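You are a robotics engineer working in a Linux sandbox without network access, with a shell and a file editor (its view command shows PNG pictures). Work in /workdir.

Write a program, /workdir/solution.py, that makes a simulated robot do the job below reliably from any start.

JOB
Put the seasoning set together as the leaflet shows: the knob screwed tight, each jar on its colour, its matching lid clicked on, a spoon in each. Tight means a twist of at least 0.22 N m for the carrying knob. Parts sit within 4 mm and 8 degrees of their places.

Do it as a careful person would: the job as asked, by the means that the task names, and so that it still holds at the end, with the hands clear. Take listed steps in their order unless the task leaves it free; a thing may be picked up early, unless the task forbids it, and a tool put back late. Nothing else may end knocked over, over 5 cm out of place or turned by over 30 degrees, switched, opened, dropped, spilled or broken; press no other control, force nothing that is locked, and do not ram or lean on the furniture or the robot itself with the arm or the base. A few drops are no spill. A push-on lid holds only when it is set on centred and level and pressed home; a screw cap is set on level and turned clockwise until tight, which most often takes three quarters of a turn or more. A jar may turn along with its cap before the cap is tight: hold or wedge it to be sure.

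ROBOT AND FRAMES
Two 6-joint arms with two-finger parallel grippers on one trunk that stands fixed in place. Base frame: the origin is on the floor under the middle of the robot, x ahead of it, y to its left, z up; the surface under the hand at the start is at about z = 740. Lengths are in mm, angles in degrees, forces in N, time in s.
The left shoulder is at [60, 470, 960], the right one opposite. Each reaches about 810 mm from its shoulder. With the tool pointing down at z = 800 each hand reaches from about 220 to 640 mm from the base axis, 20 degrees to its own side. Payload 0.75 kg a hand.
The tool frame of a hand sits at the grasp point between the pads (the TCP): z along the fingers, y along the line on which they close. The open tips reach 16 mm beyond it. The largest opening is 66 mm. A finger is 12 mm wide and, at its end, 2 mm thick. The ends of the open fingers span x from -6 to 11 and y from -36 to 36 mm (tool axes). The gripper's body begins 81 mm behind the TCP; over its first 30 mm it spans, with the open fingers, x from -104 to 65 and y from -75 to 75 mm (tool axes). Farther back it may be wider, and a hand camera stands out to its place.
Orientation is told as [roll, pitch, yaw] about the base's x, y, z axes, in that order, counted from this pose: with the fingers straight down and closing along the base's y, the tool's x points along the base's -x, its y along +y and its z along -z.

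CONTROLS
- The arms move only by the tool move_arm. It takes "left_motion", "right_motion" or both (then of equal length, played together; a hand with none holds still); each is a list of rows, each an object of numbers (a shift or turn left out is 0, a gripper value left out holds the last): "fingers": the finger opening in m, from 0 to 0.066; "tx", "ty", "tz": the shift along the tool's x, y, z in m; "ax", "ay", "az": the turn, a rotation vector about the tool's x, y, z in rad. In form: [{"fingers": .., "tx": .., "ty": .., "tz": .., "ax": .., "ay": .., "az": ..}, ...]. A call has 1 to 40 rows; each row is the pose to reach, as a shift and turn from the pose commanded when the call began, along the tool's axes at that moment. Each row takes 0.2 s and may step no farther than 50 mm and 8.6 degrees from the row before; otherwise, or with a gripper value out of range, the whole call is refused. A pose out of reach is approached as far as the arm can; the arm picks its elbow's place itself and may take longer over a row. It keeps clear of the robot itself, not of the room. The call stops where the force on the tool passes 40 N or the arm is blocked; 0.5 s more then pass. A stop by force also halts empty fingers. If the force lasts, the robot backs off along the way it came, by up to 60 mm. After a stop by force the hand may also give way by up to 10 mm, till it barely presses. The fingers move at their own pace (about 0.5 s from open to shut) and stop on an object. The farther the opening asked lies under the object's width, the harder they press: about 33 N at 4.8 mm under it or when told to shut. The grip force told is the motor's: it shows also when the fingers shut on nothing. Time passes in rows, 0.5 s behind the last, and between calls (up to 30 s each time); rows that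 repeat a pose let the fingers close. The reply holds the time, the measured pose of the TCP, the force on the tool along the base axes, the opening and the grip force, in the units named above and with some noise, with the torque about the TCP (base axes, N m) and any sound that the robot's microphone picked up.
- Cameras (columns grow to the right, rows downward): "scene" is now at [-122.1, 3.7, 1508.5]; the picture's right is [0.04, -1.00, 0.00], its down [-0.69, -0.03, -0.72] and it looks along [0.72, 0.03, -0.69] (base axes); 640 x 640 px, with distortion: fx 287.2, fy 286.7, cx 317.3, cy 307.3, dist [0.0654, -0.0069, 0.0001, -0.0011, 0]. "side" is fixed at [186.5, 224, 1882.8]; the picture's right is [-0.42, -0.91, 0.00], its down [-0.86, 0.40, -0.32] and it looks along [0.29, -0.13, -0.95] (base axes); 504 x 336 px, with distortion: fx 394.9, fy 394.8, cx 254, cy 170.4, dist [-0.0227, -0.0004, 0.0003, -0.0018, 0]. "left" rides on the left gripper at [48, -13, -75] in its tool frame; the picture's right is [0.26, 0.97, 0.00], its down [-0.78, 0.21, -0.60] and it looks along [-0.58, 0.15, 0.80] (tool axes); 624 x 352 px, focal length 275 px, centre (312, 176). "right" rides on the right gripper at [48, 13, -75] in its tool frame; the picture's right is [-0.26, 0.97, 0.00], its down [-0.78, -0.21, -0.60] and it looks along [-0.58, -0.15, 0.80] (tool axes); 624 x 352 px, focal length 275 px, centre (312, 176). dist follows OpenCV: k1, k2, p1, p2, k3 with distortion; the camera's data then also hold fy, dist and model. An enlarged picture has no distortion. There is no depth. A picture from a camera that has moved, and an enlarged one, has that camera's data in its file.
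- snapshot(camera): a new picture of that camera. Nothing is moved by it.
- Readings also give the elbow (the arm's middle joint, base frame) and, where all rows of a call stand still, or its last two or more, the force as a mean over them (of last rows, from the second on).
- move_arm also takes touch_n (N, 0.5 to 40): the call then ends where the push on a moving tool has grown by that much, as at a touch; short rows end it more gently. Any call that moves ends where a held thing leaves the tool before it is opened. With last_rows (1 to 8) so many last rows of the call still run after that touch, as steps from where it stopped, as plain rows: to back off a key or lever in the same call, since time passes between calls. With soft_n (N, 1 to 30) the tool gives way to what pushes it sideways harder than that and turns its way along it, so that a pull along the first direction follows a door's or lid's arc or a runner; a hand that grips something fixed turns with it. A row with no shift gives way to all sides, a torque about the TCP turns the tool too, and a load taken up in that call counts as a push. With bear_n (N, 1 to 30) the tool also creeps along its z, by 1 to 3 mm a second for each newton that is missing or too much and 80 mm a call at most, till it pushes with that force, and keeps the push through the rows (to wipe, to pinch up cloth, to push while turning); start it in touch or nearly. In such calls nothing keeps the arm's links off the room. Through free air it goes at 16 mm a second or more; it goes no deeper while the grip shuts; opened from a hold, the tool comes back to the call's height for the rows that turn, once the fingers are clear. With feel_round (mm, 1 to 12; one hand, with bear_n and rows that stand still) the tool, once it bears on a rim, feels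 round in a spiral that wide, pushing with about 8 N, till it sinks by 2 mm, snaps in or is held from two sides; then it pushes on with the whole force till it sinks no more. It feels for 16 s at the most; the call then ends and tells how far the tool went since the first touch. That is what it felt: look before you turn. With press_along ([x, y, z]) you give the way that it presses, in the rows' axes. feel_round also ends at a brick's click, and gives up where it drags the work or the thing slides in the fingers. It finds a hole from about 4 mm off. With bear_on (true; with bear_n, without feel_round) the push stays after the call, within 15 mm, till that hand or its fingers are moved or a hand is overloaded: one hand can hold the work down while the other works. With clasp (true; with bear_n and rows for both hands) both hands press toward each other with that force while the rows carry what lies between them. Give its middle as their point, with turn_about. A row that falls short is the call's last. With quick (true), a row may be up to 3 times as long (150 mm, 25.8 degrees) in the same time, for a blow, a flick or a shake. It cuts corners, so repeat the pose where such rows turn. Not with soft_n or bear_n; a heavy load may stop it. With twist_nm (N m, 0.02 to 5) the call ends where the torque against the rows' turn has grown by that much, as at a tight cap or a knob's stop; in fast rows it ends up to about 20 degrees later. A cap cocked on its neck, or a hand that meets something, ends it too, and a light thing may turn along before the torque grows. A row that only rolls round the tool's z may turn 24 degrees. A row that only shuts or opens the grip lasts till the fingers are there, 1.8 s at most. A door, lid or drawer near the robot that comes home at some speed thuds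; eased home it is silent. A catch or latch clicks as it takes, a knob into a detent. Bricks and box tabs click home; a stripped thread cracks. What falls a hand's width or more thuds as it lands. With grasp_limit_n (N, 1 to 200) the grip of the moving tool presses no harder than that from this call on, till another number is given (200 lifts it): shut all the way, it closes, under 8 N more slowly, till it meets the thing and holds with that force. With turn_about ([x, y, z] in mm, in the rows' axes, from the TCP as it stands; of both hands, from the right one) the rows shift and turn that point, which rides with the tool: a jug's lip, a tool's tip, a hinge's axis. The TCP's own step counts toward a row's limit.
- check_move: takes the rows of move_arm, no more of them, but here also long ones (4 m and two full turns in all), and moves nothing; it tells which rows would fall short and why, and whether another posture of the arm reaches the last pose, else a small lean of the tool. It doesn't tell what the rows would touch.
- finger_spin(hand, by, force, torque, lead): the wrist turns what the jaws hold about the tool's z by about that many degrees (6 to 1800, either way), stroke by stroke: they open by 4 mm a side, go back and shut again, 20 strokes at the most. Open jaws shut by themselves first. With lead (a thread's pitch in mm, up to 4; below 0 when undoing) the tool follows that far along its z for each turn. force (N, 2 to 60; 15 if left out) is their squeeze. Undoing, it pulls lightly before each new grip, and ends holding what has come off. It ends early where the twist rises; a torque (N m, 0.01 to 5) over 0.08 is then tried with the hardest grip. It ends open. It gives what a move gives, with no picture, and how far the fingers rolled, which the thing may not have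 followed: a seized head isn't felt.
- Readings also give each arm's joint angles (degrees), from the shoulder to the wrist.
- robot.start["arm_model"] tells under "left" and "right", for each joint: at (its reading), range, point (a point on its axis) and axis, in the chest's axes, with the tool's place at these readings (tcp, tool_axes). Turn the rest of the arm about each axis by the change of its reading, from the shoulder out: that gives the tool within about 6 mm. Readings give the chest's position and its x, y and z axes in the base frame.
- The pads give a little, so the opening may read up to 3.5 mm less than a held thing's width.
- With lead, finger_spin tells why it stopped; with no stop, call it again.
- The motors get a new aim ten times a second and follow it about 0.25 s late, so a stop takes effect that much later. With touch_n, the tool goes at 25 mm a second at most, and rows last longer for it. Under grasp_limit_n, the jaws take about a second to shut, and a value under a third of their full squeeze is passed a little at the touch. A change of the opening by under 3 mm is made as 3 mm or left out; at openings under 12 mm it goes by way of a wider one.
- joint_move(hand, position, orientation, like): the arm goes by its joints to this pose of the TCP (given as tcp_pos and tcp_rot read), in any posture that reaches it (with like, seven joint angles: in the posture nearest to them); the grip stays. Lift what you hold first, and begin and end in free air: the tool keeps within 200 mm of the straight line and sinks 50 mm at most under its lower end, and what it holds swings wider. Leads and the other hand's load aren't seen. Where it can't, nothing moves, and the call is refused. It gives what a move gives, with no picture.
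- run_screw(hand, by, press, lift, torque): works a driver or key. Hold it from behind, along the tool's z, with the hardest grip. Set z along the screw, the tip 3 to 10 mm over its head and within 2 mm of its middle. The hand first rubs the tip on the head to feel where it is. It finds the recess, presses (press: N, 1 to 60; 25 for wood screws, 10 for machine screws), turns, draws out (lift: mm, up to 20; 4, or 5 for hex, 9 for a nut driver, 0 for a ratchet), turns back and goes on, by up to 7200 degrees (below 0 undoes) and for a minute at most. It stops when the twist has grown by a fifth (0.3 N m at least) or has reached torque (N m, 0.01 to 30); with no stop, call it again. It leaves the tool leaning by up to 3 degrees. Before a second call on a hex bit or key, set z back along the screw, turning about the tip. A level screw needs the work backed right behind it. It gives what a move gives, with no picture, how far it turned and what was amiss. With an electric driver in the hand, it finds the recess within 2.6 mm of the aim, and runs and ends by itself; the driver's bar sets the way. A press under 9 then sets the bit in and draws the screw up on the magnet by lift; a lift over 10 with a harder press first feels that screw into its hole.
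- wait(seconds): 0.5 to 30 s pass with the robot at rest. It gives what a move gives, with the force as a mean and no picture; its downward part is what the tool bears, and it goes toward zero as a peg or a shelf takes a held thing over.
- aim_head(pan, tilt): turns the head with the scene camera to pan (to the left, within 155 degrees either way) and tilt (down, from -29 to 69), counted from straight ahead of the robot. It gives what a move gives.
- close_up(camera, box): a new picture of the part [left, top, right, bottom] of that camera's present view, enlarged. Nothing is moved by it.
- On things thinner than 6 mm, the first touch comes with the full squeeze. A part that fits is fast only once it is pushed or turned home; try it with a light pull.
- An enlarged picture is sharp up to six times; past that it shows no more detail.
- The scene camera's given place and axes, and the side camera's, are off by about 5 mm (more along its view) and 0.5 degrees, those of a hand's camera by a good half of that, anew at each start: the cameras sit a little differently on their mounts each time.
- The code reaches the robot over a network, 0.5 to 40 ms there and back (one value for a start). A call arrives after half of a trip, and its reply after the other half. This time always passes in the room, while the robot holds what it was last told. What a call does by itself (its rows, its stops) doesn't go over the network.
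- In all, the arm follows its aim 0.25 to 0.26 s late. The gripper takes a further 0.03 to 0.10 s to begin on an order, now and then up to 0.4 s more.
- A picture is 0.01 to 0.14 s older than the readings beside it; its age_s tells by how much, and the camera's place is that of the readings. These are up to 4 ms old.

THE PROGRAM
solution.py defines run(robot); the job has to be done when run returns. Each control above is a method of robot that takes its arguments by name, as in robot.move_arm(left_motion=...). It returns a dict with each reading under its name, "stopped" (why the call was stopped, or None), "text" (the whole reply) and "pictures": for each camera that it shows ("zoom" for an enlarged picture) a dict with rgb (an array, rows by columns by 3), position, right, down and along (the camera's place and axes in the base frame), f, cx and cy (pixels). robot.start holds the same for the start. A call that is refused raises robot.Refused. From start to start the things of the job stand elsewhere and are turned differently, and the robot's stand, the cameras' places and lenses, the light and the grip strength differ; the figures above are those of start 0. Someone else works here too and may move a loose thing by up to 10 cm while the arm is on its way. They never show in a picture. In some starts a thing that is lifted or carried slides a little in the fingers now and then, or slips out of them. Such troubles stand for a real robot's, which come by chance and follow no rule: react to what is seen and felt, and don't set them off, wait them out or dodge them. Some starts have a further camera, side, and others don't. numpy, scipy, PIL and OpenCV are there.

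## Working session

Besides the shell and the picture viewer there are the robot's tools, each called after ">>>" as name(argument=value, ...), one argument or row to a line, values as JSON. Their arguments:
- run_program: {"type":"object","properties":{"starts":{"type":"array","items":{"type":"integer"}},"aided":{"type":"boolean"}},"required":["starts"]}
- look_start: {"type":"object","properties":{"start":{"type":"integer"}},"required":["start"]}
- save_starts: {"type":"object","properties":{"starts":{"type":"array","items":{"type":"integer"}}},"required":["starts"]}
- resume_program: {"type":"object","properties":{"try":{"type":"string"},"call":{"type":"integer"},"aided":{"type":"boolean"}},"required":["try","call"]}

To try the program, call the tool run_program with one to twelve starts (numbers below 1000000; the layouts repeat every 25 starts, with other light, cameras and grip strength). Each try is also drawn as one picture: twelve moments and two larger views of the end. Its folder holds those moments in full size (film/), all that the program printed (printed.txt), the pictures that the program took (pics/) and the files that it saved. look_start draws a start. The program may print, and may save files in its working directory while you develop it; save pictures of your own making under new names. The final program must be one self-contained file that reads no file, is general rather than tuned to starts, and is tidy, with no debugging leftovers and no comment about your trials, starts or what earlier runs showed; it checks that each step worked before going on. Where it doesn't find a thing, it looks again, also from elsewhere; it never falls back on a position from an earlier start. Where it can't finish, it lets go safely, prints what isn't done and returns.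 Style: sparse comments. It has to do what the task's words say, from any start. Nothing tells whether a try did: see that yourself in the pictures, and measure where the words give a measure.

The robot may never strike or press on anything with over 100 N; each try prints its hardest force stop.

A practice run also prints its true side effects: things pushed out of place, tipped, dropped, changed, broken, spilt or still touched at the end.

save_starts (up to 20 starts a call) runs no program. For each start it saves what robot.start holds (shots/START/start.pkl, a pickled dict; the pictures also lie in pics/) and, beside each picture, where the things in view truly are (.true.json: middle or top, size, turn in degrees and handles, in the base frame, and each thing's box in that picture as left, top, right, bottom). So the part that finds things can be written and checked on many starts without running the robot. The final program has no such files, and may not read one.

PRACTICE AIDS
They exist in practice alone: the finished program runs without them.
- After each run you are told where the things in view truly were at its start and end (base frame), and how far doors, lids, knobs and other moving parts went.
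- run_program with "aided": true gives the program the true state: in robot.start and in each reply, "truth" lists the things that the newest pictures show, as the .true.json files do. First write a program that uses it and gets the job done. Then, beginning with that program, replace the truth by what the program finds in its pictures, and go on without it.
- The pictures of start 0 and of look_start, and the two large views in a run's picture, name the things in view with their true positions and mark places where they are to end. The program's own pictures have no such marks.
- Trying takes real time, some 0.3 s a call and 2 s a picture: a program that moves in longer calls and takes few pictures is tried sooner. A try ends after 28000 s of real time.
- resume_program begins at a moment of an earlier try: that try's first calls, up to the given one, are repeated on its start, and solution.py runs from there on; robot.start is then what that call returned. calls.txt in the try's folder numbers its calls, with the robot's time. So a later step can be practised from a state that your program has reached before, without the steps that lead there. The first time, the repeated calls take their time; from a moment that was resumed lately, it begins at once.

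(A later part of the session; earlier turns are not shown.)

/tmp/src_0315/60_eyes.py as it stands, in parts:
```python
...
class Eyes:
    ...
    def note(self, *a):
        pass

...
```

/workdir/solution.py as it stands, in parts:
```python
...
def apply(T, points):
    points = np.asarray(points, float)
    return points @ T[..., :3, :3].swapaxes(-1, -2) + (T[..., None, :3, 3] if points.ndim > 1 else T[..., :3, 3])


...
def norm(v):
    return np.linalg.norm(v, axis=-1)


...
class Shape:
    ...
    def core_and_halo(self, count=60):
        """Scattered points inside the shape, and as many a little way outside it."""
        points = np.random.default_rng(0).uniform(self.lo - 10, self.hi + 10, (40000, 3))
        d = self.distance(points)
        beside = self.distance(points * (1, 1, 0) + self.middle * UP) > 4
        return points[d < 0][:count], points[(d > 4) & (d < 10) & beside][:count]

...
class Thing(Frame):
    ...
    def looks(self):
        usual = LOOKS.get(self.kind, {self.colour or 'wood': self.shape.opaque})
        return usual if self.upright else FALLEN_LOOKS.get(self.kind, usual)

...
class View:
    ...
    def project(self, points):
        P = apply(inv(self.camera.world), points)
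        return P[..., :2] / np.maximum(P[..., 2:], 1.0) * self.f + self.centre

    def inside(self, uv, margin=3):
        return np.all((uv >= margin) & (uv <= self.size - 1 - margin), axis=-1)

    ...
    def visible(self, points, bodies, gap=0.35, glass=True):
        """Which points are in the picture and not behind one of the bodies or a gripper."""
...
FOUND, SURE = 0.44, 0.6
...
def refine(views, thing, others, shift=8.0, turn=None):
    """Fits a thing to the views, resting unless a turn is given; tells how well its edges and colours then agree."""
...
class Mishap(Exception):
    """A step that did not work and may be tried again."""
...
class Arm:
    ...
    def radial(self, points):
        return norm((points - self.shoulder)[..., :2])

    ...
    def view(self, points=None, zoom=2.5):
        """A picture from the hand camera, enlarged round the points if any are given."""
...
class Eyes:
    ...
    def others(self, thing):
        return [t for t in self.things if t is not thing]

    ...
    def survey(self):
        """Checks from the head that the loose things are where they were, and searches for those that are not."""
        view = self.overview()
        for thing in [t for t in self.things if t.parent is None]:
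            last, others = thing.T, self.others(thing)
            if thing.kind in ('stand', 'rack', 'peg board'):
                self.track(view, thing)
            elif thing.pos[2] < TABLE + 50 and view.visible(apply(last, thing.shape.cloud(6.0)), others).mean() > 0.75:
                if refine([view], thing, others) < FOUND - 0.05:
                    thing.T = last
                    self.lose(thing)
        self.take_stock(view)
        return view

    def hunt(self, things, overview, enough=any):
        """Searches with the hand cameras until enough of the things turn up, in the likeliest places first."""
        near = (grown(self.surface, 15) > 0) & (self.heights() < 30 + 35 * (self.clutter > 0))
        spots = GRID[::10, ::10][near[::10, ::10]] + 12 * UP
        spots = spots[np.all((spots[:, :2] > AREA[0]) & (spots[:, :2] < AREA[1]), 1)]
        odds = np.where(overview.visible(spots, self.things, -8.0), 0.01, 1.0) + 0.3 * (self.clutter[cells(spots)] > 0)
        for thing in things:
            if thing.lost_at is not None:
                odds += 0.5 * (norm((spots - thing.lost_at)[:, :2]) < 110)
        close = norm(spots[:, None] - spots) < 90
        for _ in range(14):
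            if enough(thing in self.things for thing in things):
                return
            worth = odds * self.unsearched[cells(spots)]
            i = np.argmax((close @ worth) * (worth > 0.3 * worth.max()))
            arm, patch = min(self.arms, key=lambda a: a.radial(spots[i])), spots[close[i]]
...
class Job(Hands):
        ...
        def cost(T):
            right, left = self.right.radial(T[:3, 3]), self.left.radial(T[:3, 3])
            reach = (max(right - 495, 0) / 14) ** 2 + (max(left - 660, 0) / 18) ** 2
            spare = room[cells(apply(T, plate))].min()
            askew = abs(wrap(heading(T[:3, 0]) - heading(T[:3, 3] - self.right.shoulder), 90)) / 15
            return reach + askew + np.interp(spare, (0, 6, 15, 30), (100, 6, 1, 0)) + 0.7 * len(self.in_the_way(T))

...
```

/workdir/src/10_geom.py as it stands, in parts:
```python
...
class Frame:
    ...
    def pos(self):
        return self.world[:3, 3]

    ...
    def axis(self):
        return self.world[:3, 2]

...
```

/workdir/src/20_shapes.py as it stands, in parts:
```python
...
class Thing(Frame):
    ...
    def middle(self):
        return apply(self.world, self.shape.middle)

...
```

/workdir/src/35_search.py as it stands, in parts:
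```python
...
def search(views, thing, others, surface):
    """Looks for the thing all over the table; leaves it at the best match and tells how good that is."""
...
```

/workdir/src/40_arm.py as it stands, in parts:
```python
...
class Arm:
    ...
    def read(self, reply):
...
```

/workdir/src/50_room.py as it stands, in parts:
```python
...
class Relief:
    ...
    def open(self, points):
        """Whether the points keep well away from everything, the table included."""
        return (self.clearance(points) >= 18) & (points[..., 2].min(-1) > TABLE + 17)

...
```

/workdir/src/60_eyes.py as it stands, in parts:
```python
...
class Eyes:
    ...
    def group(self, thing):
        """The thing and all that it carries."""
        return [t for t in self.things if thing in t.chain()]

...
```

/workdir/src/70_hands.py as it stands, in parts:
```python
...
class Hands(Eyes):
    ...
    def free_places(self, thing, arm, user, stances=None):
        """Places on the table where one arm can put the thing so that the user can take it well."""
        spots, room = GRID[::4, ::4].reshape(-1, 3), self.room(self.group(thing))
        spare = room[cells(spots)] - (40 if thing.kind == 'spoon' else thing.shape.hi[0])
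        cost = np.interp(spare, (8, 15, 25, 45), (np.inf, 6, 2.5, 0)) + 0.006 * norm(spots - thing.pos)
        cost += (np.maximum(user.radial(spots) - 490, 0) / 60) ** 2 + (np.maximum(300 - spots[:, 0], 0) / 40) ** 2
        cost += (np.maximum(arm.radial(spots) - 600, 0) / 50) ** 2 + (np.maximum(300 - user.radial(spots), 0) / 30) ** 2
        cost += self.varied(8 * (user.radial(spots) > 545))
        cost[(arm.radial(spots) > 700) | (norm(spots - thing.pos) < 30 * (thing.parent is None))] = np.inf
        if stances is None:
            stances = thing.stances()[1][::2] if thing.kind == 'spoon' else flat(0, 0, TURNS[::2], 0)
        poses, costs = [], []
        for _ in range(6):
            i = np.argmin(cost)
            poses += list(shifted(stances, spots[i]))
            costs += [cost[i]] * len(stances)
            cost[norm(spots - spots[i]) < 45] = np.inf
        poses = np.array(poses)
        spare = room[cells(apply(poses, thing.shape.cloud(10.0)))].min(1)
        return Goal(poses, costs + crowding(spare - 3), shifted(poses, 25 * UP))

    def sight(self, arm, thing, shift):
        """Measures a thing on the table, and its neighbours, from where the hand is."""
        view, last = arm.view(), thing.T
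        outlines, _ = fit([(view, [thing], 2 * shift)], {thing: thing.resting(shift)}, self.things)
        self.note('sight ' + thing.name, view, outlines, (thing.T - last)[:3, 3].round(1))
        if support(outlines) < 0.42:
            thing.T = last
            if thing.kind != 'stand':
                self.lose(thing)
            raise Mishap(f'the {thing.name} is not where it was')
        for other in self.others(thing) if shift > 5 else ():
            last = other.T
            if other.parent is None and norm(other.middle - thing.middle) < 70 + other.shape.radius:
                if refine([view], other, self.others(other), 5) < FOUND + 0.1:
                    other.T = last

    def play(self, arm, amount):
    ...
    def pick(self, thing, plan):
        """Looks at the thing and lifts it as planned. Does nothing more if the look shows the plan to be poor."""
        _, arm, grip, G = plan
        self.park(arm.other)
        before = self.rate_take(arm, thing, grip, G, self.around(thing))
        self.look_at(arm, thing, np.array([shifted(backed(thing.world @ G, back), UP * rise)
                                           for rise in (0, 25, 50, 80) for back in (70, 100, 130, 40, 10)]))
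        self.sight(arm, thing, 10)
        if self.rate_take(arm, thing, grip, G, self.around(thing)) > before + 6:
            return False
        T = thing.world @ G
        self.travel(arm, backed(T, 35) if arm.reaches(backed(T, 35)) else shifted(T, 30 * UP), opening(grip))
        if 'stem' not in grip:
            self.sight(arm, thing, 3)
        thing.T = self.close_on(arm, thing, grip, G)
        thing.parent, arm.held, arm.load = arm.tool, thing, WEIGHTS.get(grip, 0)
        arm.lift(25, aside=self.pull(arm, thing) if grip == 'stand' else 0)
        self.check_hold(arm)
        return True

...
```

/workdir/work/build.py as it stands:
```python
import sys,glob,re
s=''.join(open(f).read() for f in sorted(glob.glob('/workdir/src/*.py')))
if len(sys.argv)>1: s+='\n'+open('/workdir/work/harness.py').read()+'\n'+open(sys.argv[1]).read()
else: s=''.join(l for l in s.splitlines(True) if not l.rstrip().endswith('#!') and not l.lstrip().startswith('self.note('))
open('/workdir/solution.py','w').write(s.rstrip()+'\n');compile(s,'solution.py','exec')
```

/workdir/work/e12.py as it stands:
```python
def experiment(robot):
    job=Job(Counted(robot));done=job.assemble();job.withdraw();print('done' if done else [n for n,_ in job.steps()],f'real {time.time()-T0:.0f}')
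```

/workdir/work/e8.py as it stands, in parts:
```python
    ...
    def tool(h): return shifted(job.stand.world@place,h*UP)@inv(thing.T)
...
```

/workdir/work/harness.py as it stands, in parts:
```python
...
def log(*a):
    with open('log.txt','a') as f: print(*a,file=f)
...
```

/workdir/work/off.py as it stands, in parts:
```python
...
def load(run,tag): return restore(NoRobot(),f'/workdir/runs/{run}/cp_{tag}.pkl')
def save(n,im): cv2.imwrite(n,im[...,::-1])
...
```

```bash
cd /workdir; python3 - <<'EOF'
import sys; sys.path.insert(0,'/workdir/work'); from sub import *
p='/workdir/src/70_hands.py'
sub(p,'''        """Measures a thing on the table, and its neighbours, from where the hand is."""''','''        """Measures a thing on the table from where the hand is; returns the view."""''')
sub(p,'''        for other in self.others(thing) if shift > 5 else ():
            last = other.T
            if other.parent is None and norm(other.middle - thing.middle) < 70 + other.shape.radius:
                if refine([view], other, self.others(other), 5) < FOUND + 0.1:
                    other.T = last
''','''        return view

    def check_neighbours(self, view, thing):
        """Measures the things next to this one, and makes sure that those in plain view have not been moved."""
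        for other in self.others(thing):
            last, rest, apart = other.T, self.others(other), norm(other.middle - thing.middle) - other.shape.radius
            if other.parent is None and apart < 160:
                points = apply(last, next(iter(other.looks.values())).core_and_halo()[0])
                plain = (view.visible(points, rest, -1.0) & view.inside(view.project(points))).mean() > 0.5
                score = refine([view], other, rest, 5)
                self.note('neighbour ' + other.name, None, [], plain, round(score, 2), round(apart))
                if score < FOUND + 0.1 or apart > 70:
                    other.T = last
                if plain and score < 0.15 and not other.doubtful:
                    other.doubtful = True
                    raise Mishap(f'the {other.name} has been moved')
''')
sub(p,'''        self.sight(arm, thing, 10)
''','''        self.check_neighbours(self.sight(arm, thing, 10), thing)
''')
sub(p,'''        cost[(arm.radial(spots) > 700) | (norm(spots - thing.pos) < 30 * (thing.parent is None))] = np.inf
''','''        cost[(arm.radial(spots) > 700) | (norm((spots - thing.pos)[:, :2]) < (80 if thing.parent else 30))] = np.inf
''')
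EOF
grep -n "self.sight" src/*.py; python3 work/build.py; python3 work/lint.py; awk 'length>120' solution.py; python3 work/build.py work/e12.py
```

```text
src/70_hands.py:218:        self.check_neighbours(self.sight(arm, thing, 10), thing)
src/70_hands.py:224:            self.sight(arm, thing, 3)
undefined sink {'play'}
```

>>> run_program(
  starts=[127,128,129,130,131,132],
  aided=true,
)

```text
start 127: the program ran to its end; ended at 1402 s after 827 calls; force stops 0; side effects: none; picture: runs/063_start127/film.png
truly, at the start (base frame, mm): seasoning stand base middle [524.0, 28.0, 815.0], turned 85.0 degrees; short spacer middle [359.0, 131.0, 751.0], turned 134.0 degrees; jar guard middle [474.0, 301.0, 754.0], turned -90.0 degrees; long spacer middle [617.0, 330.0, 775.0], turned -145.0 degrees; red spoon jar middle [519.0, -160.0, 775.0], turned -54.0 degrees; stopper spoon middle [373.0, 441.0, 786.0], turned 121.0 degrees; yellow spoon jar middle [362.0, -178.0, 775.0], turned -22.0 degrees; stopper spoon middle [364.0, 489.0, 755.0], turned -170.0 degrees; green spoon jar middle [631.0, -276.0, 775.0], turned -104.0 degrees; stopper spoon middle [551.0, 171.0, 755.0], turned -10.0 degrees; blue spoon jar middle [361.0, -346.0, 775.0], turned -176.0 degrees; stopper spoon middle [353.0, 377.0, 755.0], turned 83.0 degrees; carrying knob middle [294.0, 130.0, 756.0], turned -174.0 degrees; red jar lid middle [292.0, -2.0, 747.0], turned 179.0 degrees; yellow jar lid middle [481.0, -313.0, 747.0], turned -86.0 degrees; green jar lid middle [387.0, -82.0, 747.0], turned -103.0 degrees
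truly, at the end (base frame, mm): seasoning stand base middle [383.0, -117.0, 815.0], turned 145.0 degrees; short spacer middle [383.0, -117.0, 769.0], turned -141.0 degrees; jar guard middle [383.0, -116.0, 794.0], turned 145.0 degrees; long spacer middle [383.0, -116.0, 843.0], turned 142.0 degrees; red spoon jar middle [444.0, -106.0, 788.0], turned 69.0 degrees; stopper spoon middle [322.0, -127.0, 813.0], turned 89.0 degrees; yellow spoon jar middle [373.0, -57.0, 788.0], turned -94.0 degrees; stopper spoon middle [372.0, -57.0, 813.0], turned -27.0 degrees; green spoon jar middle [323.0, -128.0, 788.0], turned -63.0 degrees; stopper spoon middle [393.0, -176.0, 813.0], turned 51.0 degrees; blue spoon jar middle [393.0, -175.0, 788.0], turned -129.0 degrees; stopper spoon middle [443.0, -107.0, 813.0], turned 28.0 degrees; carrying knob middle [383.0, -117.0, 894.0], turned 40.0 degrees; red jar lid middle [444.0, -106.0, 821.0], turned 31.0 degrees; yellow jar lid middle [373.0, -57.0, 821.0], turned -1.0 degrees; green jar lid middle [323.0, -128.0, 821.0], turned 51.0 degrees
Trouble with spoon in the green jar: the spoon is not where it was.
  [718] done real 1407

start 128: the program ran to its end; ended at 1443 s after 837 calls; force stops 0; side effects: none; picture: runs/063_start128/film.png
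truly, at the start (base frame, mm): seasoning stand base middle [470.0, 38.0, 815.0], turned -84.0 degrees; short spacer middle [347.0, 465.0, 751.0], turned -56.0 degrees; jar guard middle [462.0, 276.0, 754.0], turned -85.0 degrees; long spacer middle [282.0, 193.0, 783.0], turned 16.0 degrees; red spoon jar middle [428.0, -166.0, 775.0], turned -153.0 degrees; stopper spoon middle [341.0, 272.0, 755.0], turned 120.0 degrees; yellow spoon jar middle [665.0, -281.0, 775.0], turned 39.0 degrees; stopper spoon middle [441.0, 496.0, 756.0], turned -122.0 degrees; green spoon jar middle [288.0, -230.0, 775.0], turned 127.0 degrees; stopper spoon middle [293.0, 383.0, 755.0], turned 0.0 degrees; blue spoon jar middle [624.0, -34.0, 775.0], turned 109.0 degrees; stopper spoon middle [616.0, 262.0, 755.0], turned 165.0 degrees; carrying knob middle [626.0, 136.0, 756.0], turned 15.0 degrees; red jar lid middle [602.0, -122.0, 747.0], turned -65.0 degrees; yellow jar lid middle [332.0, -327.0, 747.0], turned -48.0 degrees; green jar lid middle [307.0, 125.0, 747.0], turned -1.0 degrees
truly, at the end (base frame, mm): seasoning stand base middle [383.0, -99.0, 815.0], turned -45.0 degrees; short spacer middle [383.0, -99.0, 769.0], turned 163.0 degrees; jar guard middle [383.0, -98.0, 794.0], turned 135.0 degrees; long spacer middle [383.0, -99.0, 843.0], turned -118.0 degrees; red spoon jar middle [322.0, -98.0, 788.0], turned -168.0 degrees; stopper spoon middle [382.0, -159.0, 813.0], turned 2.0 degrees; yellow spoon jar middle [382.0, -160.0, 788.0], turned 69.0 degrees; stopper spoon middle [444.0, -98.0, 813.0], turned -33.0 degrees; green spoon jar middle [443.0, -98.0, 788.0], turned -115.0 degrees; stopper spoon middle [323.0, -98.0, 813.0], turned -44.0 degrees;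 blue spoon jar middle [384.0, -36.0, 788.0], turned -78.0 degrees; stopper spoon middle [384.0, -37.0, 813.0], turned -21.0 degrees; carrying knob middle [383.0, -99.0, 894.0], turned -74.0 degrees; red jar lid middle [322.0, -98.0, 821.0], turned 176.0 degrees; yellow jar lid middle [382.0, -160.0, 821.0], turned -110.0 degrees; green jar lid middle [443.0, -98.0, 821.0], turned 35.0 degrees
Trouble with green jar: the green jar is not where it was.
  [436] Trouble with spoon in the green jar: the fingers missed the spoon.
  [724] done real 1432

start 129: the program ran to its end; ended at 1268 s after 742 calls; force stops 0; side effects: none; picture: runs/063_start129/film.png
truly, at the start (base frame, mm): seasoning stand base middle [480.0, -90.0, 815.0], turned -90.0 degrees; short spacer middle [460.0, 190.0, 751.0], turned 69.0 degrees; jar guard middle [595.0, 115.0, 754.0], turned 165.0 degrees; long spacer middle [337.0, -138.0, 775.0], turned -130.0 degrees; red spoon jar middle [654.0, -273.0, 775.0], turned -83.0 degrees; stopper spoon middle [371.0, 110.0, 755.0], turned 37.0 degrees; yellow spoon jar middle [607.0, -446.0, 775.0], turned -14.0 degrees; stopper spoon middle [432.0, 38.0, 755.0], turned -151.0 degrees; green spoon jar middle [382.0, -500.0, 775.0], turned 92.0 degrees; stopper spoon middle [421.0, 121.0, 756.0], turned -168.0 degrees; blue spoon jar middle [543.0, -268.0, 775.0], turned -23.0 degrees; stopper spoon middle [395.0, 359.0, 755.0], turned -154.0 degrees; carrying knob middle [311.0, 0.0, 756.0], turned -66.0 degrees; red jar lid middle [363.0, -263.0, 747.0], turned 134.0 degrees; yellow jar lid middle [368.0, -375.0, 747.0], turned -135.0 degrees; green jar lid middle [634.0, -145.0, 747.0], turned -116.0 degrees
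truly, at the end (base frame, mm): seasoning stand base middle [393.0, -116.0, 815.0], turned -47.0 degrees; short spacer middle [393.0, -116.0, 769.0], turned 23.0 degrees; jar guard middle [392.0, -116.0, 794.0], turned 133.0 degrees; long spacer middle [393.0, -115.0, 843.0], turned -130.0 degrees; red spoon jar middle [332.0, -114.0, 788.0], turned -47.0 degrees; stopper spoon middle [391.0, -177.0, 813.0], turned 91.0 degrees; yellow spoon jar middle [391.0, -177.0, 788.0], turned 46.0 degrees; stopper spoon middle [395.0, -54.0, 813.0], turned -29.0 degrees; green spoon jar middle [454.0, -118.0, 788.0], turned -112.0 degrees; stopper spoon middle [454.0, -118.0, 813.0], turned -143.0 degrees; blue spoon jar middle [395.0, -54.0, 788.0], turned -91.0 degrees; stopper spoon middle [331.0, -114.0, 813.0], turned -82.0 degrees; carrying knob middle [393.0, -116.0, 894.0], turned -151.0 degrees; red jar lid middle [332.0, -114.0, 821.0], turned 6.0 degrees; yellow jar lid middle [391.0, -177.0, 821.0], turned 163.0 degrees; green jar lid middle [454.0, -118.0, 821.0], turned -35.0 degrees
Trouble with guard: the guard is not where it was.
  [147] done real 1221

start 130: the program ran to its end; ended at 1354 s after 799 calls; force stops 0; side effects: none; picture: runs/063_start130/film.png
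truly, at the start (base frame, mm): seasoning stand base middle [563.0, -3.0, 815.0], turned 79.0 degrees; short spacer middle [338.0, 98.0, 751.0], turned 155.0 degrees; jar guard middle [507.0, 207.0, 754.0], turned -85.0 degrees; long spacer middle [314.0, 43.0, 775.0], turned -92.0 degrees; red spoon jar middle [532.0, -230.0, 775.0], turned 6.0 degrees; stopper spoon middle [420.0, 446.0, 755.0], turned 20.0 degrees; yellow spoon jar middle [517.0, -367.0, 775.0], turned 143.0 degrees; stopper spoon middle [659.0, 155.0, 756.0], turned -90.0 degrees; green spoon jar middle [687.0, -253.0, 775.0], turned -3.0 degrees; stopper spoon middle [460.0, 504.0, 755.0], turned 137.0 degrees; blue spoon jar middle [693.0, -174.0, 775.0], turned 129.0 degrees; stopper spoon middle [684.0, 343.0, 755.0], turned -63.0 degrees; carrying knob middle [312.0, -45.0, 756.0], turned -23.0 degrees; red jar lid middle [408.0, 35.0, 747.0], turned -123.0 degrees; yellow jar lid middle [348.0, -365.0, 747.0], turned -114.0 degrees; green jar lid middle [411.0, -119.0, 747.0], turned -176.0 degrees
truly, at the end (base frame, mm): seasoning stand base middle [408.0, -108.0, 815.0], turned -2.0 degrees; short spacer middle [407.0, -108.0, 769.0], turned 129.0 degrees; jar guard middle [407.0, -108.0, 794.0], turned 178.0 degrees; long spacer middle [408.0, -108.0, 843.0], turned -115.0 degrees; red spoon jar middle [364.0, -149.0, 788.0], turned 56.0 degrees; stopper spoon middle [364.0, -150.0, 813.0], turned -12.0 degrees; yellow spoon jar middle [449.0, -154.0, 788.0], turned -130.0 degrees; stopper spoon middle [367.0, -63.0, 813.0], turned 5.0 degrees; green spoon jar middle [453.0, -66.0, 788.0], turned 159.0 degrees; stopper spoon middle [449.0, -153.0, 813.0], turned -30.0 degrees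; blue spoon jar middle [367.0, -63.0, 788.0], turned 67.0 degrees; stopper spoon middle [453.0, -66.0, 813.0], turned -73.0 degrees; carrying knob middle [408.0, -108.0, 894.0], turned -21.0 degrees; red jar lid middle [364.0, -149.0, 821.0], turned 172.0 degrees; yellow jar lid middle [449.0, -154.0, 821.0], turned -178.0 degrees; green jar lid middle [453.0, -66.0, 821.0], turned -89.0 degrees
Trouble with moving the stand: the red lid is not where it was.
  [79] done real 1297

start 131: the program ran to its end; ended at 1339 s after 766 calls; force stops 0; side effects: none; picture: runs/063_start131/film.png
truly, at the start (base frame, mm): seasoning stand base middle [386.0, 18.0, 815.0], turned -99.0 degrees; short spacer middle [302.0, 465.0, 751.0], turned -164.0 degrees; jar guard middle [434.0, 224.0, 754.0], turned -92.0 degrees; long spacer middle [262.0, -26.0, 775.0], turned -119.0 degrees; red spoon jar middle [563.0, -55.0, 775.0], turned -53.0 degrees; stopper spoon middle [618.0, 374.0, 756.0], turned 32.0 degrees; yellow spoon jar middle [359.0, -125.0, 775.0], turned -168.0 degrees; stopper spoon middle [400.0, 481.0, 755.0], turned -115.0 degrees; green spoon jar middle [210.0, -210.0, 775.0], turned -173.0 degrees; stopper spoon middle [578.0, 267.0, 756.0], turned -161.0 degrees; blue spoon jar middle [422.0, -259.0, 775.0], turned -114.0 degrees; stopper spoon middle [489.0, 466.0, 756.0], turned 81.0 degrees; carrying knob middle [510.0, -130.0, 756.0], turned 150.0 degrees; red jar lid middle [307.0, -264.0, 747.0], turned -65.0 degrees; yellow jar lid middle [394.0, -354.0, 747.0], turned -2.0 degrees; green jar lid middle [295.0, -383.0, 747.0], turned -95.0 degrees
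truly, at the end (base frame, mm): seasoning stand base middle [369.0, -104.0, 815.0], turned -135.0 degrees; jar guard middle [370.0, -104.0, 794.0], turned 134.0 degrees; long spacer middle [369.0, -104.0, 843.0], turned -143.0 degrees; red spoon jar middle [369.0, -42.0, 788.0], turned -128.0 degrees; stopper spoon middle [368.0, -163.0, 813.0], turned 39.0 degrees; yellow spoon jar middle [307.0, -103.0, 788.0], turned 178.0 degrees; stopper spoon middle [370.0, -42.0, 813.0], turned 3.0 degrees; green spoon jar middle [368.0, -164.0, 788.0], turned 52.0 degrees; stopper spoon middle [429.0, -104.0, 813.0], turned -76.0 degrees; blue spoon jar middle [429.0, -103.0, 788.0], turned -32.0 degrees; stopper spoon middle [307.0, -102.0, 813.0], turned 20.0 degrees; carrying knob middle [369.0, -104.0, 894.0], turned -159.0 degrees; red jar lid middle [369.0, -42.0, 821.0], turned 32.0 degrees; yellow jar lid middle [307.0, -103.0, 821.0], turned 103.0 degrees; green jar lid middle [368.0, -164.0, 821.0], turned -162.0 degrees; blue jar lid middle [429.0, -103.0, 821.0], turned -17.0 degrees
done real 1353

start 132: the program ran to its end; ended at 1659 s after 937 calls; force stops 0; side effects: cruet jar yellow broken; picture: runs/063_start132/film.png
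truly, at the start (base frame, mm): seasoning stand base middle [541.0, -167.0, 815.0], turned 179.0 degrees; short spacer middle [417.0, 76.0, 751.0], turned -129.0 degrees; jar guard middle [537.0, 108.0, 754.0], turned -90.0 degrees; long spacer middle [293.0, 235.0, 775.0], turned 143.0 degrees; red spoon jar middle [437.0, -425.0, 775.0], turned 81.0 degrees; stopper spoon middle [294.0, 154.0, 755.0], turned -158.0 degrees; yellow spoon jar middle [339.0, -345.0, 775.0], turned 81.0 degrees; stopper spoon middle [352.0, 260.0, 755.0], turned 150.0 degrees; green spoon jar middle [548.0, -344.0, 775.0], turned -166.0 degrees; stopper spoon middle [392.0, 369.0, 756.0], turned -20.0 degrees; blue spoon jar middle [679.0, -149.0, 775.0], turned 116.0 degrees; stopper spoon middle [680.0, 160.0, 755.0], turned 26.0 degrees; carrying knob middle [392.0, -96.0, 756.0], turned 154.0 degrees; red jar lid middle [399.0, -223.0, 747.0], turned -47.0 degrees; yellow jar lid middle [425.0, -318.0, 747.0], turned -41.0 degrees; green jar lid middle [657.0, -329.0, 747.0], turned -171.0 degrees
truly, at the end (base frame, mm): seasoning stand base middle [388.0, -109.0, 815.0], turned 177.0 degrees; short spacer middle [388.0, -109.0, 769.0], turned -143.0 degrees; jar guard middle [388.0, -110.0, 794.0], turned -94.0 degrees; long spacer middle [388.0, -109.0, 843.0], turned 68.0 degrees; red spoon jar middle [435.0, -69.0, 788.0], turned 128.0 degrees; stopper spoon middle [294.0, 154.0, 755.0], turned -158.0 degrees; yellow spoon jar middle [-8979.0, 3099.0, -59972.0], turned 113.0 degrees; stopper spoon middle [352.0, 260.0, 755.0], turned 150.0 degrees; green spoon jar middle [548.0, -344.0, 775.0], turned -166.0 degrees; stopper spoon middle [392.0, 369.0, 756.0], turned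 -20.0 degrees; blue spoon jar middle [679.0, -149.0, 775.0], turned 116.0 degrees; stopper spoon middle [680.0, 160.0, 755.0], turned 26.0 degrees; carrying knob middle [388.0, -109.0, 894.0], turned 125.0 degrees; red jar lid middle [364.0, -496.0, 747.0], turned -33.0 degrees; yellow jar lid middle [437.0, -254.0, 747.0], turned -21.0 degrees; green jar lid middle [657.0, -329.0, 747.0], turned -171.0 degrees
[344] STOP stopped in row 8 (right hand): the held thing left the tool; the commanded pose is now the
[344] SOUND thud
Trouble with red jar: the right arm did not get through: stopped in row 8 (right hand): the held thing left the tool; the commanded pose is now the measured one.
  [345] [368] STOP stopped in row 6 (right hand): the held thing left the tool; the commanded pose is now the
[368] SOUND crash
Trouble with red jar: the right arm did not get through: stopped in row 6 (right hand): the held thing left the tool; the commanded pose is now the measured one.
  [369] Trouble with yellow jar: the yellow jar is not where it seemed to be.
  [475] Trouble with yellow jar: the yellow jar is nowhere to be seen.
  [529] Trouble with yellow jar: the yellow jar is nowhere to be seen.
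  [581] Trouble with yellow jar: the yellow jar is nowhere to be seen.
  [629] Trouble with yellow jar: the yellow jar is not where it seemed to be.
  [682] Trouble with yellow jar: the yellow jar is nowhere to be seen.
  [733] Trouble with yellow jar: the yellow jar is nowhere to be seen.
  [783] Trouble with yellow jar: the yellow jar is nowhere to be seen.
  [835] Trouble with yellow jar: the yellow jar is nowhere to be seen.
  [885] Trouble with yellow jar: the yellow jar is nowhere to be seen.
['yellow jar', 'green jar', 'blue jar', 'red lid', 'yellow lid', 'green lid', 'blue lid', 'spoon in the red jar', 'spoon in the yellow jar', 'spoon in the green jar', 'spoon in the blue jar'] real 1612
```

```bash
cd /workdir/runs/063_start132; awk '/^\[33[5-9]\]|^\[3[4-7][0-9]\]|\*\*|^==/' log.txt | awk 'f||/^\[33[5-9]\]/{f=1;print}' | head -90; ls n03[3-7]*; grep -h neighbour ../063_*/log.txt | awk '$(NF-2)=="True"{print $(NF-1)}' | sort -n | head -20 | tr '\n' ' '; grep -h neighbour ../063_*/log.txt | grep -c True
```

```text
[336] sight red jar 0.8 [-0.3  0.5 -0.5]
[336] neighbour red lid False 0.0 68
[336] neighbour yellow lid True 0.82 74
[336] neighbour blue lid True 0.79 73
[336] neighbour yellow jar False 0.0 74
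[336] neighbour green jar False 0.55 87
[338] sight red jar 0.77 [-0.1 -0.2  0.1]
[341] gripped red jar 51.0 [-0.4 -0.8  1.3]
[343] hold red jar 0.81 [-0.1 -0.3  1.3 -0.   0.1  0. ] [0.98 0.81]
[344] STOP stopped in row 8 (right hand): the held thing left the tool; the commanded pose is now the measured one
[344] SOUND thud
** FAILED Mishap('the right arm did not get through: stopped in row 8 (right hand): the held thing left the tool; the commanded pose is now the measured one')
** recover
== rec1 call 345 t=553.9 real=617 incalls=428
[354] found red jar 0.69 [ 399. -337.  763.] 0.45
[354] found yellow lid 0.77 [ 444. -254.  747.] 0.76
[358] examine red jar 0.53 0.67 [ 399. -335.  763.] [-0.3   0.95  0.  ]
[358] examine red jar 0.57 0.67 [ 399. -335.  763.] [-0.3   0.95  0.  ]
[358] fetch red jar None
[358] relocate yellow jar right jar 1.2
[360] sight yellow jar 0.69 [-0.8  0.6  0.1]
[360] neighbour stand False 0.23 107
[360] neighbour red lid True 0.81 117
[360] neighbour green jar True 0.66 160
[360] neighbour red jar True 0.55 3
[360] neighbour yellow lid False 0.54 99
[362] sight yellow jar 0.69 [ 0.4  0.1 -0.4]
[365] gripped yellow jar 50.8 [-0.   1.  -0.1]
[367] hold yellow jar 0.71 [ 0.3 -0.2  1.5  0.  -0.3 -0. ] [0.89 0.73]
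[368] STOP stopped in row 6 (right hand): the held thing left the tool; the commanded pose is now the measured one
[368] SOUND crash
** FAILED Mishap('the right arm did not get through: stopped in row 6 (right hand): the held thing left the tool; the commanded pose is now the measured one')
** recover
== rec2 call 369 t=586.7 real=651 incalls=449
[378] found red jar 0.72 [ 465. -321.  763.] 0.52
== red_jar call 426 t=686.3 real=746 incalls=528
** FAILED Mishap('the yellow jar is not where it seemed to be')
** recover
== rec3 call 475 t=802.0 real=846 incalls=590
** FAILED Mishap('the yellow jar is nowhere to be seen')
** recover
== rec4 call 529 t=917.9 real=941 incalls=657
** FAILED Mishap('the yellow jar is nowhere to be seen')
** recover
== rec5 call 581 t=1009.4 real=1026 incalls=719
** FAILED Mishap('the yellow jar is nowhere to be seen')
** recover
== rec6 call 629 t=1096.9 real=1108 incalls=778
** FAILED Mishap('the yellow jar is not where it seemed to be')
** recover
== rec7 call 682 t=1191.3 real=1204 incalls=839
** FAILED Mishap('the yellow jar is nowhere to be seen')
** recover
== rec8 call 733 t=1290.9 real=1286 incalls=904
** FAILED Mishap('the yellow jar is nowhere to be seen')
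** recover
== rec9 call 783 t=1362.9 real=1362 incalls=956
** FAILED Mishap('the yellow jar is nowhere to be seen')
** recover
== rec10 call 835 t=1465.7 real=1448 incalls=1021
** FAILED Mishap('the yellow jar is nowhere to be seen')
** recover
== rec11 call 885 t=1557.3 real=1529 incalls=1079
** FAILED Mishap('the yellow jar is nowhere to be seen')
n0332_3.jpg
n0336_4.jpg
n0338_5.jpg
n0343_6.jpg
n0358_0.jpg
n0358_9.jpg
n0360_1.jpg
n0362_2.jpg
n0367_3.jpg
0.42 0.44 0.45 0.46 0.5 0.51 0.51 0.53 0.53 0.53 0.53 0.54 0.55 0.56 0.56 0.56 0.6 0.6 0.6 0.61 120
```

```bash
cd /workdir/runs/063_start132; sed -n 340,372p calls.txt | tr '\n' ';'; ls map_* | tr '\n' ' '; cat > /tmp/x.py <<'EOF'
exec(open('/workdir/work/off.py').read())
for tag in ('rec1','rec2'):
    job=load('063_start132',tag)
    a=job.right
    print(tag, a.tool.pos.round(), a.tool.axis.round(2), a.q.round(), a.width, a.held and a.held.name, a.held and a.held.middle.round(), [u[:3,3].round() for u in a.unreached])
    for t in job.things: print('  ',t.name,t.middle.round(), t.axis.round(2))
EOF
python3 /tmp/x.py; python3 -c "
from PIL import Image
import glob
names=sorted(glob.glob('n0343*')+glob.glob('n0360*')+glob.glob('n0367*')+glob.glob('n0358*'))
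W=Image.new('RGB',(624*3,352*2))
for k,n in enumerate(names):
    W.paste(Image.open(n).convert('RGB'),(624*(k%3),352*(k//3)))
W.resize((1560,586)).save('/tmp/m.png')
"
```

```text
340 548.4 s move_arm;341 549.1 s move_arm;342 550.2 s move_arm;343 550.2 s snapshot;344 553.2 s move_arm;345 553.9 s joint_move;346 555.9 s move_arm;347 555.9 s close_up;348 555.9 s close_up;349 556.0 s close_up;350 556.0 s close_up;351 556.0 s close_up;352 556.0 s close_up;353 556.0 s close_up;354 556.1 s close_up;355 562.8 s move_arm;356 562.8 s snapshot;357 566.7 s move_arm;358 566.7 s snapshot;359 576.6 s move_arm;360 576.6 s snapshot;361 578.8 s move_arm;362 578.8 s snapshot;363 580.2 s move_arm;364 581.6 s move_arm;365 582.3 s move_arm;366 583.4 s move_arm;367 583.4 s snapshot;368 586.0 s move_arm;369 586.7 s joint_move;370 588.9 s move_arm;371 588.9 s close_up;372 588.9 s close_up;map_finding_the_parts.png map_finding_the_stand.png map_guard.png map_knob.png map_long_spacer.png map_moving_the_stand.png map_rec1.png map_rec10.png map_rec11.png map_rec2.png map_rec3.png map_rec4.png map_rec5.png map_rec6.png map_rec7.png map_rec8.png map_rec9.png map_red_jar.png map_short_spacer.png rec1 [ 450. -424.  992.] [ 0.01  0.   -1.  ] [ 7.  7. 94.  0. 78. -3.] 0.0 red jar [ 447. -425.  964.] []
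   stand [ 395. -110.  817.] [0. 0. 1.]
   rack [506. 282. 772.] [-0.01 -0.01  1.  ]
   guard [ 395. -111.  794.] [ 0. -0.  1.]
   peg board [366. 105. 751.] [-0.01 -0.    1.  ]
   red lid [ 372. -497.  747.] [-0.  0.  1.]
   yellow lid [ 432. -318.  747.] [-0.01  0.    1.  ]
   green lid [ 665. -328.  747.] [-0.01  0.    1.  ]
   blue lid [ 542. -471.  747.] [-0.  0.  1.]
   red jar [ 447. -425.  964.] [-0.01 -0.    1.  ]
   yellow jar [ 348. -347.  774.] [-0.01 -0.    1.  ]
   green jar [ 557. -345.  775.] [-0. -0.  1.]
   blue jar [ 688. -147.  776.] [-0. -0.  1.]
   knob [ 395. -110.  894.] [0. 0. 1.]
   long spacer [ 395. -110.  843.] [0. 0. 1.]
   spoon [687. 163. 756.] [ 0.47 -0.86 -0.19]
   spoon [359. 259. 754.] [ 0.54  0.82 -0.21]
   spoon [397. 372. 756.] [-0.34 -0.92 -0.19]
   spoon [301. 155. 753.] [-0.36  0.92 -0.16]
   short spacer [ 395. -110.  769.] [0. 0. 1.]
rec2 [ 381. -364.  872.] [-0.  0. -1.] [ 18.   7. 119.   0.  54.  10.] 0.0 yellow jar [ 378. -365.  845.] []
   stand [ 394. -109.  819.] [-0. -0.  1.]
   rack [506. 282. 771.] [-0.01 -0.01  1.  ]
   guard [ 393. -110.  796.] [-0.   -0.01  1.  ]
   peg board [366. 111. 751.] [-0.01 -0.    1.  ]
   red lid [ 372. -497.  747.] [-0.  0.  1.]
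   green lid [ 665. -328.  747.] [-0.01  0.    1.  ]
   blue lid [ 542. -471.  747.] [-0.  0.  1.]
   yellow jar [ 378. -365.  845.] [-0. -0.  1.]
   green jar [ 557. -345.  774.] [-0. -0.  1.]
   blue jar [ 688. -147.  775.] [ 0. -0.  1.]
   knob [ 394. -109.  896.] [-0. -0.  1.]
   long spacer [ 394. -109.  845.] [-0. -0.  1.]
   spoon [688. 163. 756.] [ 0.47 -0.86 -0.19]
   spoon [359. 262. 753.] [ 0.53  0.82 -0.21]
   spoon [397. 372. 755.] [-0.34 -0.92 -0.19]
   spoon [301. 155. 752.] [-0.36  0.92 -0.15]
   short spacer [ 394. -109.  771.] [-0. -0.  1.]
   red jar [ 398. -336.  764.] [-0.3   0.95  0.01]
   yellow lid [ 444. -254.  747.] [-0.  0.  1.]
```

View /tmp/m.png

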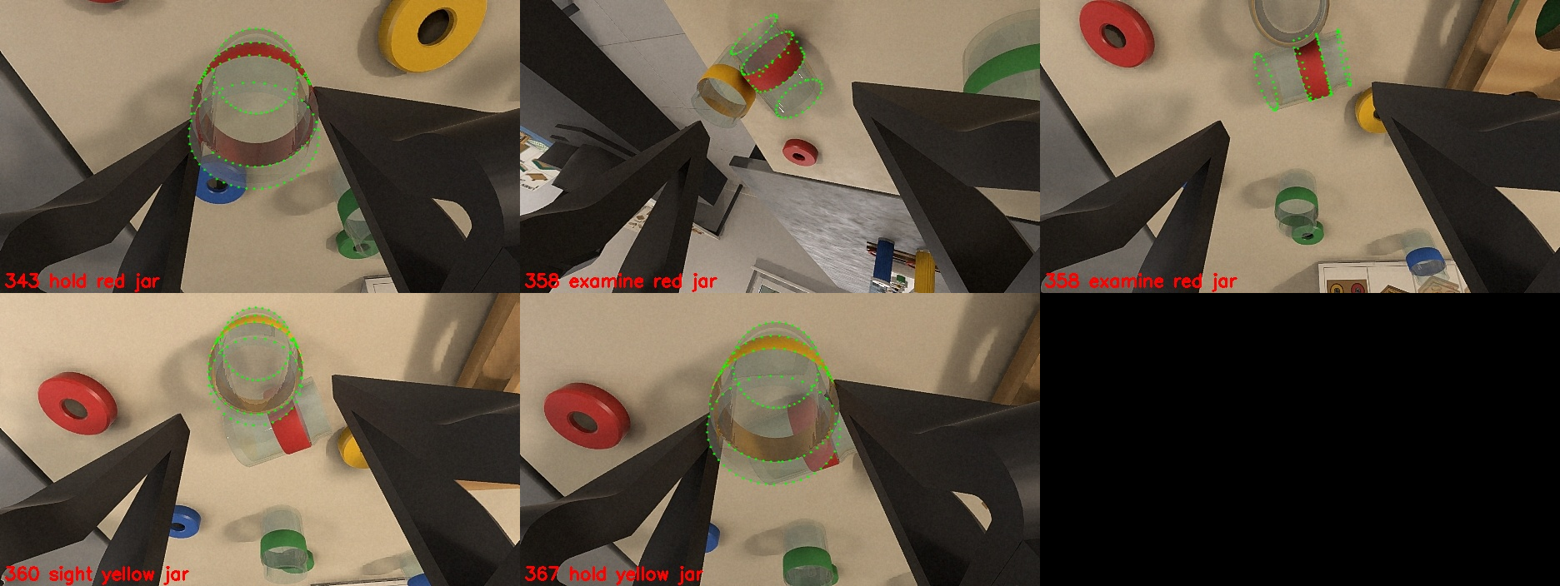

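View /workdir/runs/063_start132/film.png

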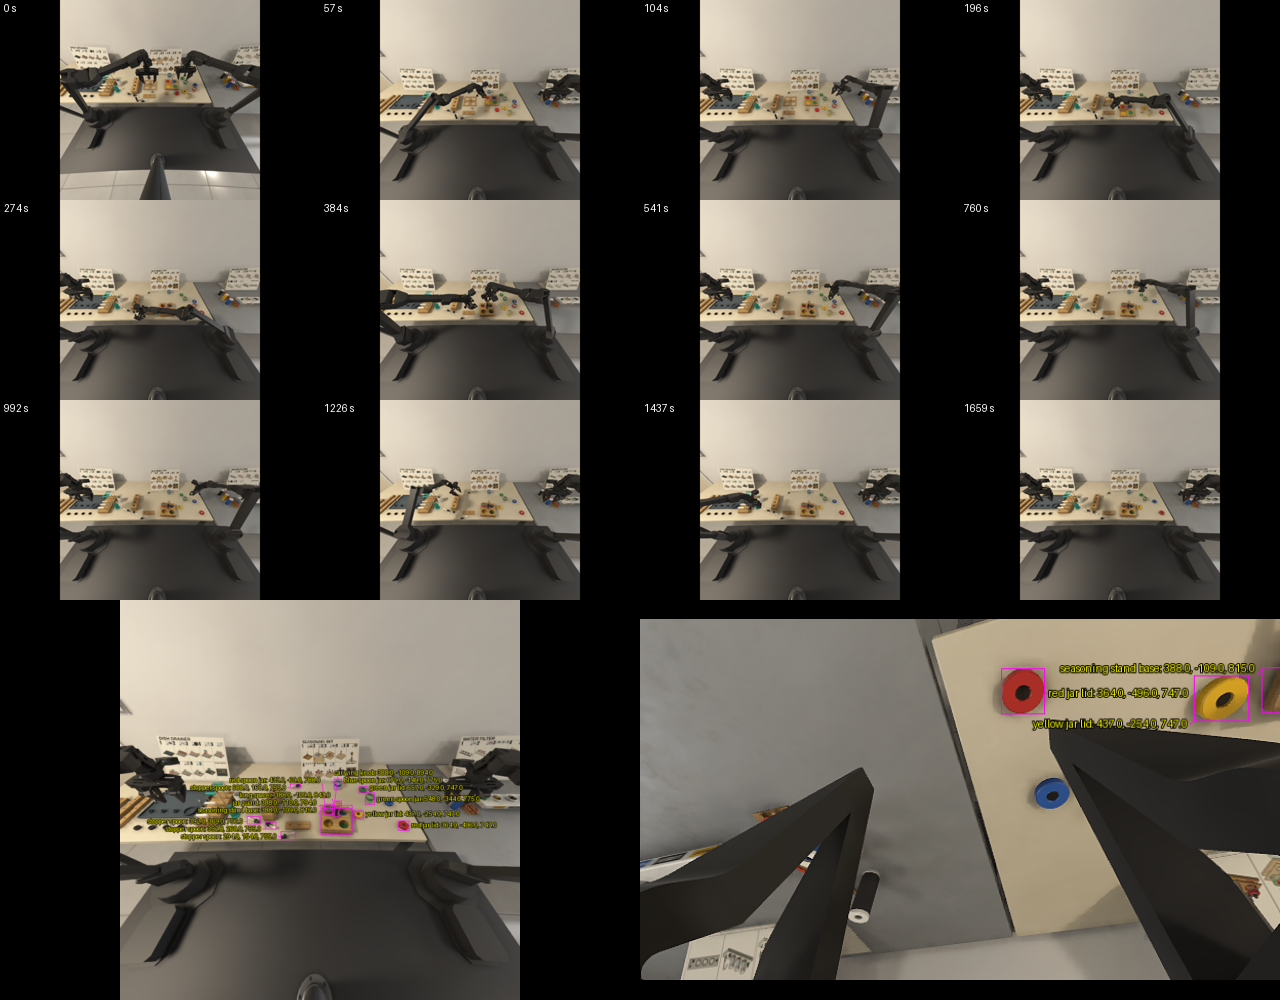

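```bash
cd /workdir; cat > /tmp/x.py <<'EOF'
import re,glob,os
for d in sorted(glob.glob('/workdir/runs/0[3-6]*_start*')):
    if not os.path.exists(d+'/log.txt'): continue
    L=open(d+'/log.txt').read().splitlines()
    if not any('== finding_the_stand' in l for l in L[:5]): continue
    for i,l in enumerate(L):
        if 'held thing left' in l and 'STOP' in l:
            prev=[x for x in L[max(0,i-12):i] if ' hold ' in x or 'gripped' in x or 'measure' in x]
            rec=next((re.search(r'rec\d+',x).group() for x in L[i:i+8] if x.startswith('== rec')),None)
            nxt=[x for x in L[i+1:i+14] if 'found' in x or 'SOUND' in x]
            print(os.path.basename(d),rec,l[:32],'|',prev[-1][:34] if prev else '', '|', ' ; '.join(n[6:60] for n in nxt[:3]))
EOF
python3 /tmp/x.py
```

```text
(no output)
```

```bash
cd /workdir; head -5 runs/063_start132/log.txt | cut -c1-150; sed -i "s/in L\[:5\]/in L[:60]/; s/'== finding_the_stand' in l/'finding_the_stand' in l or 'finding the stand' in l/" /tmp/x.py; python3 /tmp/x.py | cut -c1-220
```

```text
   true stand [ 541. -167.  179.] est [ 543.3 -158.4]
[14] found stand 0.88 [ 543. -159.  819.] 0.78
[14] found rack 0.86 [506. 291. 772.] 0.65
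[14] found guard 0.91 [540. 117. 756.] 0.72
[14] found peg board 0.95 [364. 119. 753.] 0.84
033_start25 rec1 [122] STOP stopped in row 8 (rig | [121] hold short spacer 0.79 [ 0.5 | 
033_start30 None [455] STOP stopped in row 5 (rig | [412] STOP stopped in row 6 (right | 
033_start30 rec2 [474] STOP stopped in row 3 (rig | [455] STOP stopped in row 5 (right | 
033_start30 rec6 [840] STOP stopped in row 4 (rig | [797] STOP stopped in row 3 (right | 
033_start30 None [916] STOP stopped in row 3 (rig | [873] STOP stopped in row 3 (right | 
036_start29 rec1 [123] STOP stopped in row 1 (lef | [122] hold short spacer 0.72 [ 0.1 | found short spacer 0.74 [451. 203. 751.]
039_start25 rec1 [440] STOP stopped in row 5 (rig | [439] hold green jar 0.65 [ 0.2 -0 | found green jar 0.51 [ 666. -174.  765.]
039_start26 rec1 [202] STOP stopped in row 3 (lef | [201] gripped guard 19.8 [ 1.  -0. | found guard 0.89 [533. 187. 754.]
039_start30 rec2 [151] STOP stopped in row 4 (rig | [150] hold short spacer 0.86 [-0.8 | found short spacer 0.64 [338.  92. 751.]
041_start50 rec1 [92] STOP stopped in row 8 (righ | [91] hold yellow jar 0.7 [ 0.1  0. | OUND crash
042_start53 rec1 [145] STOP stopped in row 9 (rig | [144] hold short spacer 0.94 [ 0.4 | found short spacer 0.52 [342. 115. 748.]
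044_start102 rec1 [192] STOP stopped in row 3 (lef | [191] gripped guard 19.5 [-0.8 -0. | found guard 0.87 [476. 302. 754.]
046_start76 rec1 [438] STOP stopped in row 3 (rig | [437] gripped green jar 50.8 [-0.6 | found green jar 0.76 [ 531. -450.  775.]
046_start78 rec1 [96] STOP stopped in row 5 (righ | [95] hold red jar 0.78 [-0.   0.1  | 
046_start78 rec3 [593] STOP stopped in row 7 (rig | [592] hold blue jar 0.67 [-0.8 -0. | SOUND thud ; found blue jar 0.57 [587.  61. 765.]
046_start81 rec4 [510] STOP stopped in row 4 (rig | [509] hold green jar 0.69 [ 1.  -0 | found green jar 0.51 [ 215. -127.  763.]
054_start100 rec1 [428] STOP stopped in row 8 (rig | [427] hold red jar 0.77 [ 0.2 -0.2 | SOUND thud ; found red jar 0.74 [ 386. -297.  763.] ; found blue lid 0.85 [ 367. -221.  747.]
054_start101 rec1 [66] STOP stopped in row 11 (rig | [65] hold yellow jar 0.59 [ 0.   0 | 
060_start110 rec1 [402] STOP stopped in row 3 (rig | [401] gripped yellow jar 51.3 [-0. | found yellow jar 0.72 [ 412. -344.  775.] 0.62 ; found yellow jar 0.77 [ 399. -419.  775.] 0.65
063_start132 rec1 [344] STOP stopped in row 8 (rig | [343] hold red jar 0.81 [-0.1 -0.3 | SOUND thud ; found red jar 0.69 [ 399. -337.  763.] 0.45 ; found yellow lid 0.77 [ 444. -254.  747.] 0.76
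063_start132 rec2 [368] STOP stopped in row 6 (rig | [367] hold yellow jar 0.71 [ 0.3 - | SOUND crash ; found red jar 0.72 [ 465. -321.  763.] 0.52
```

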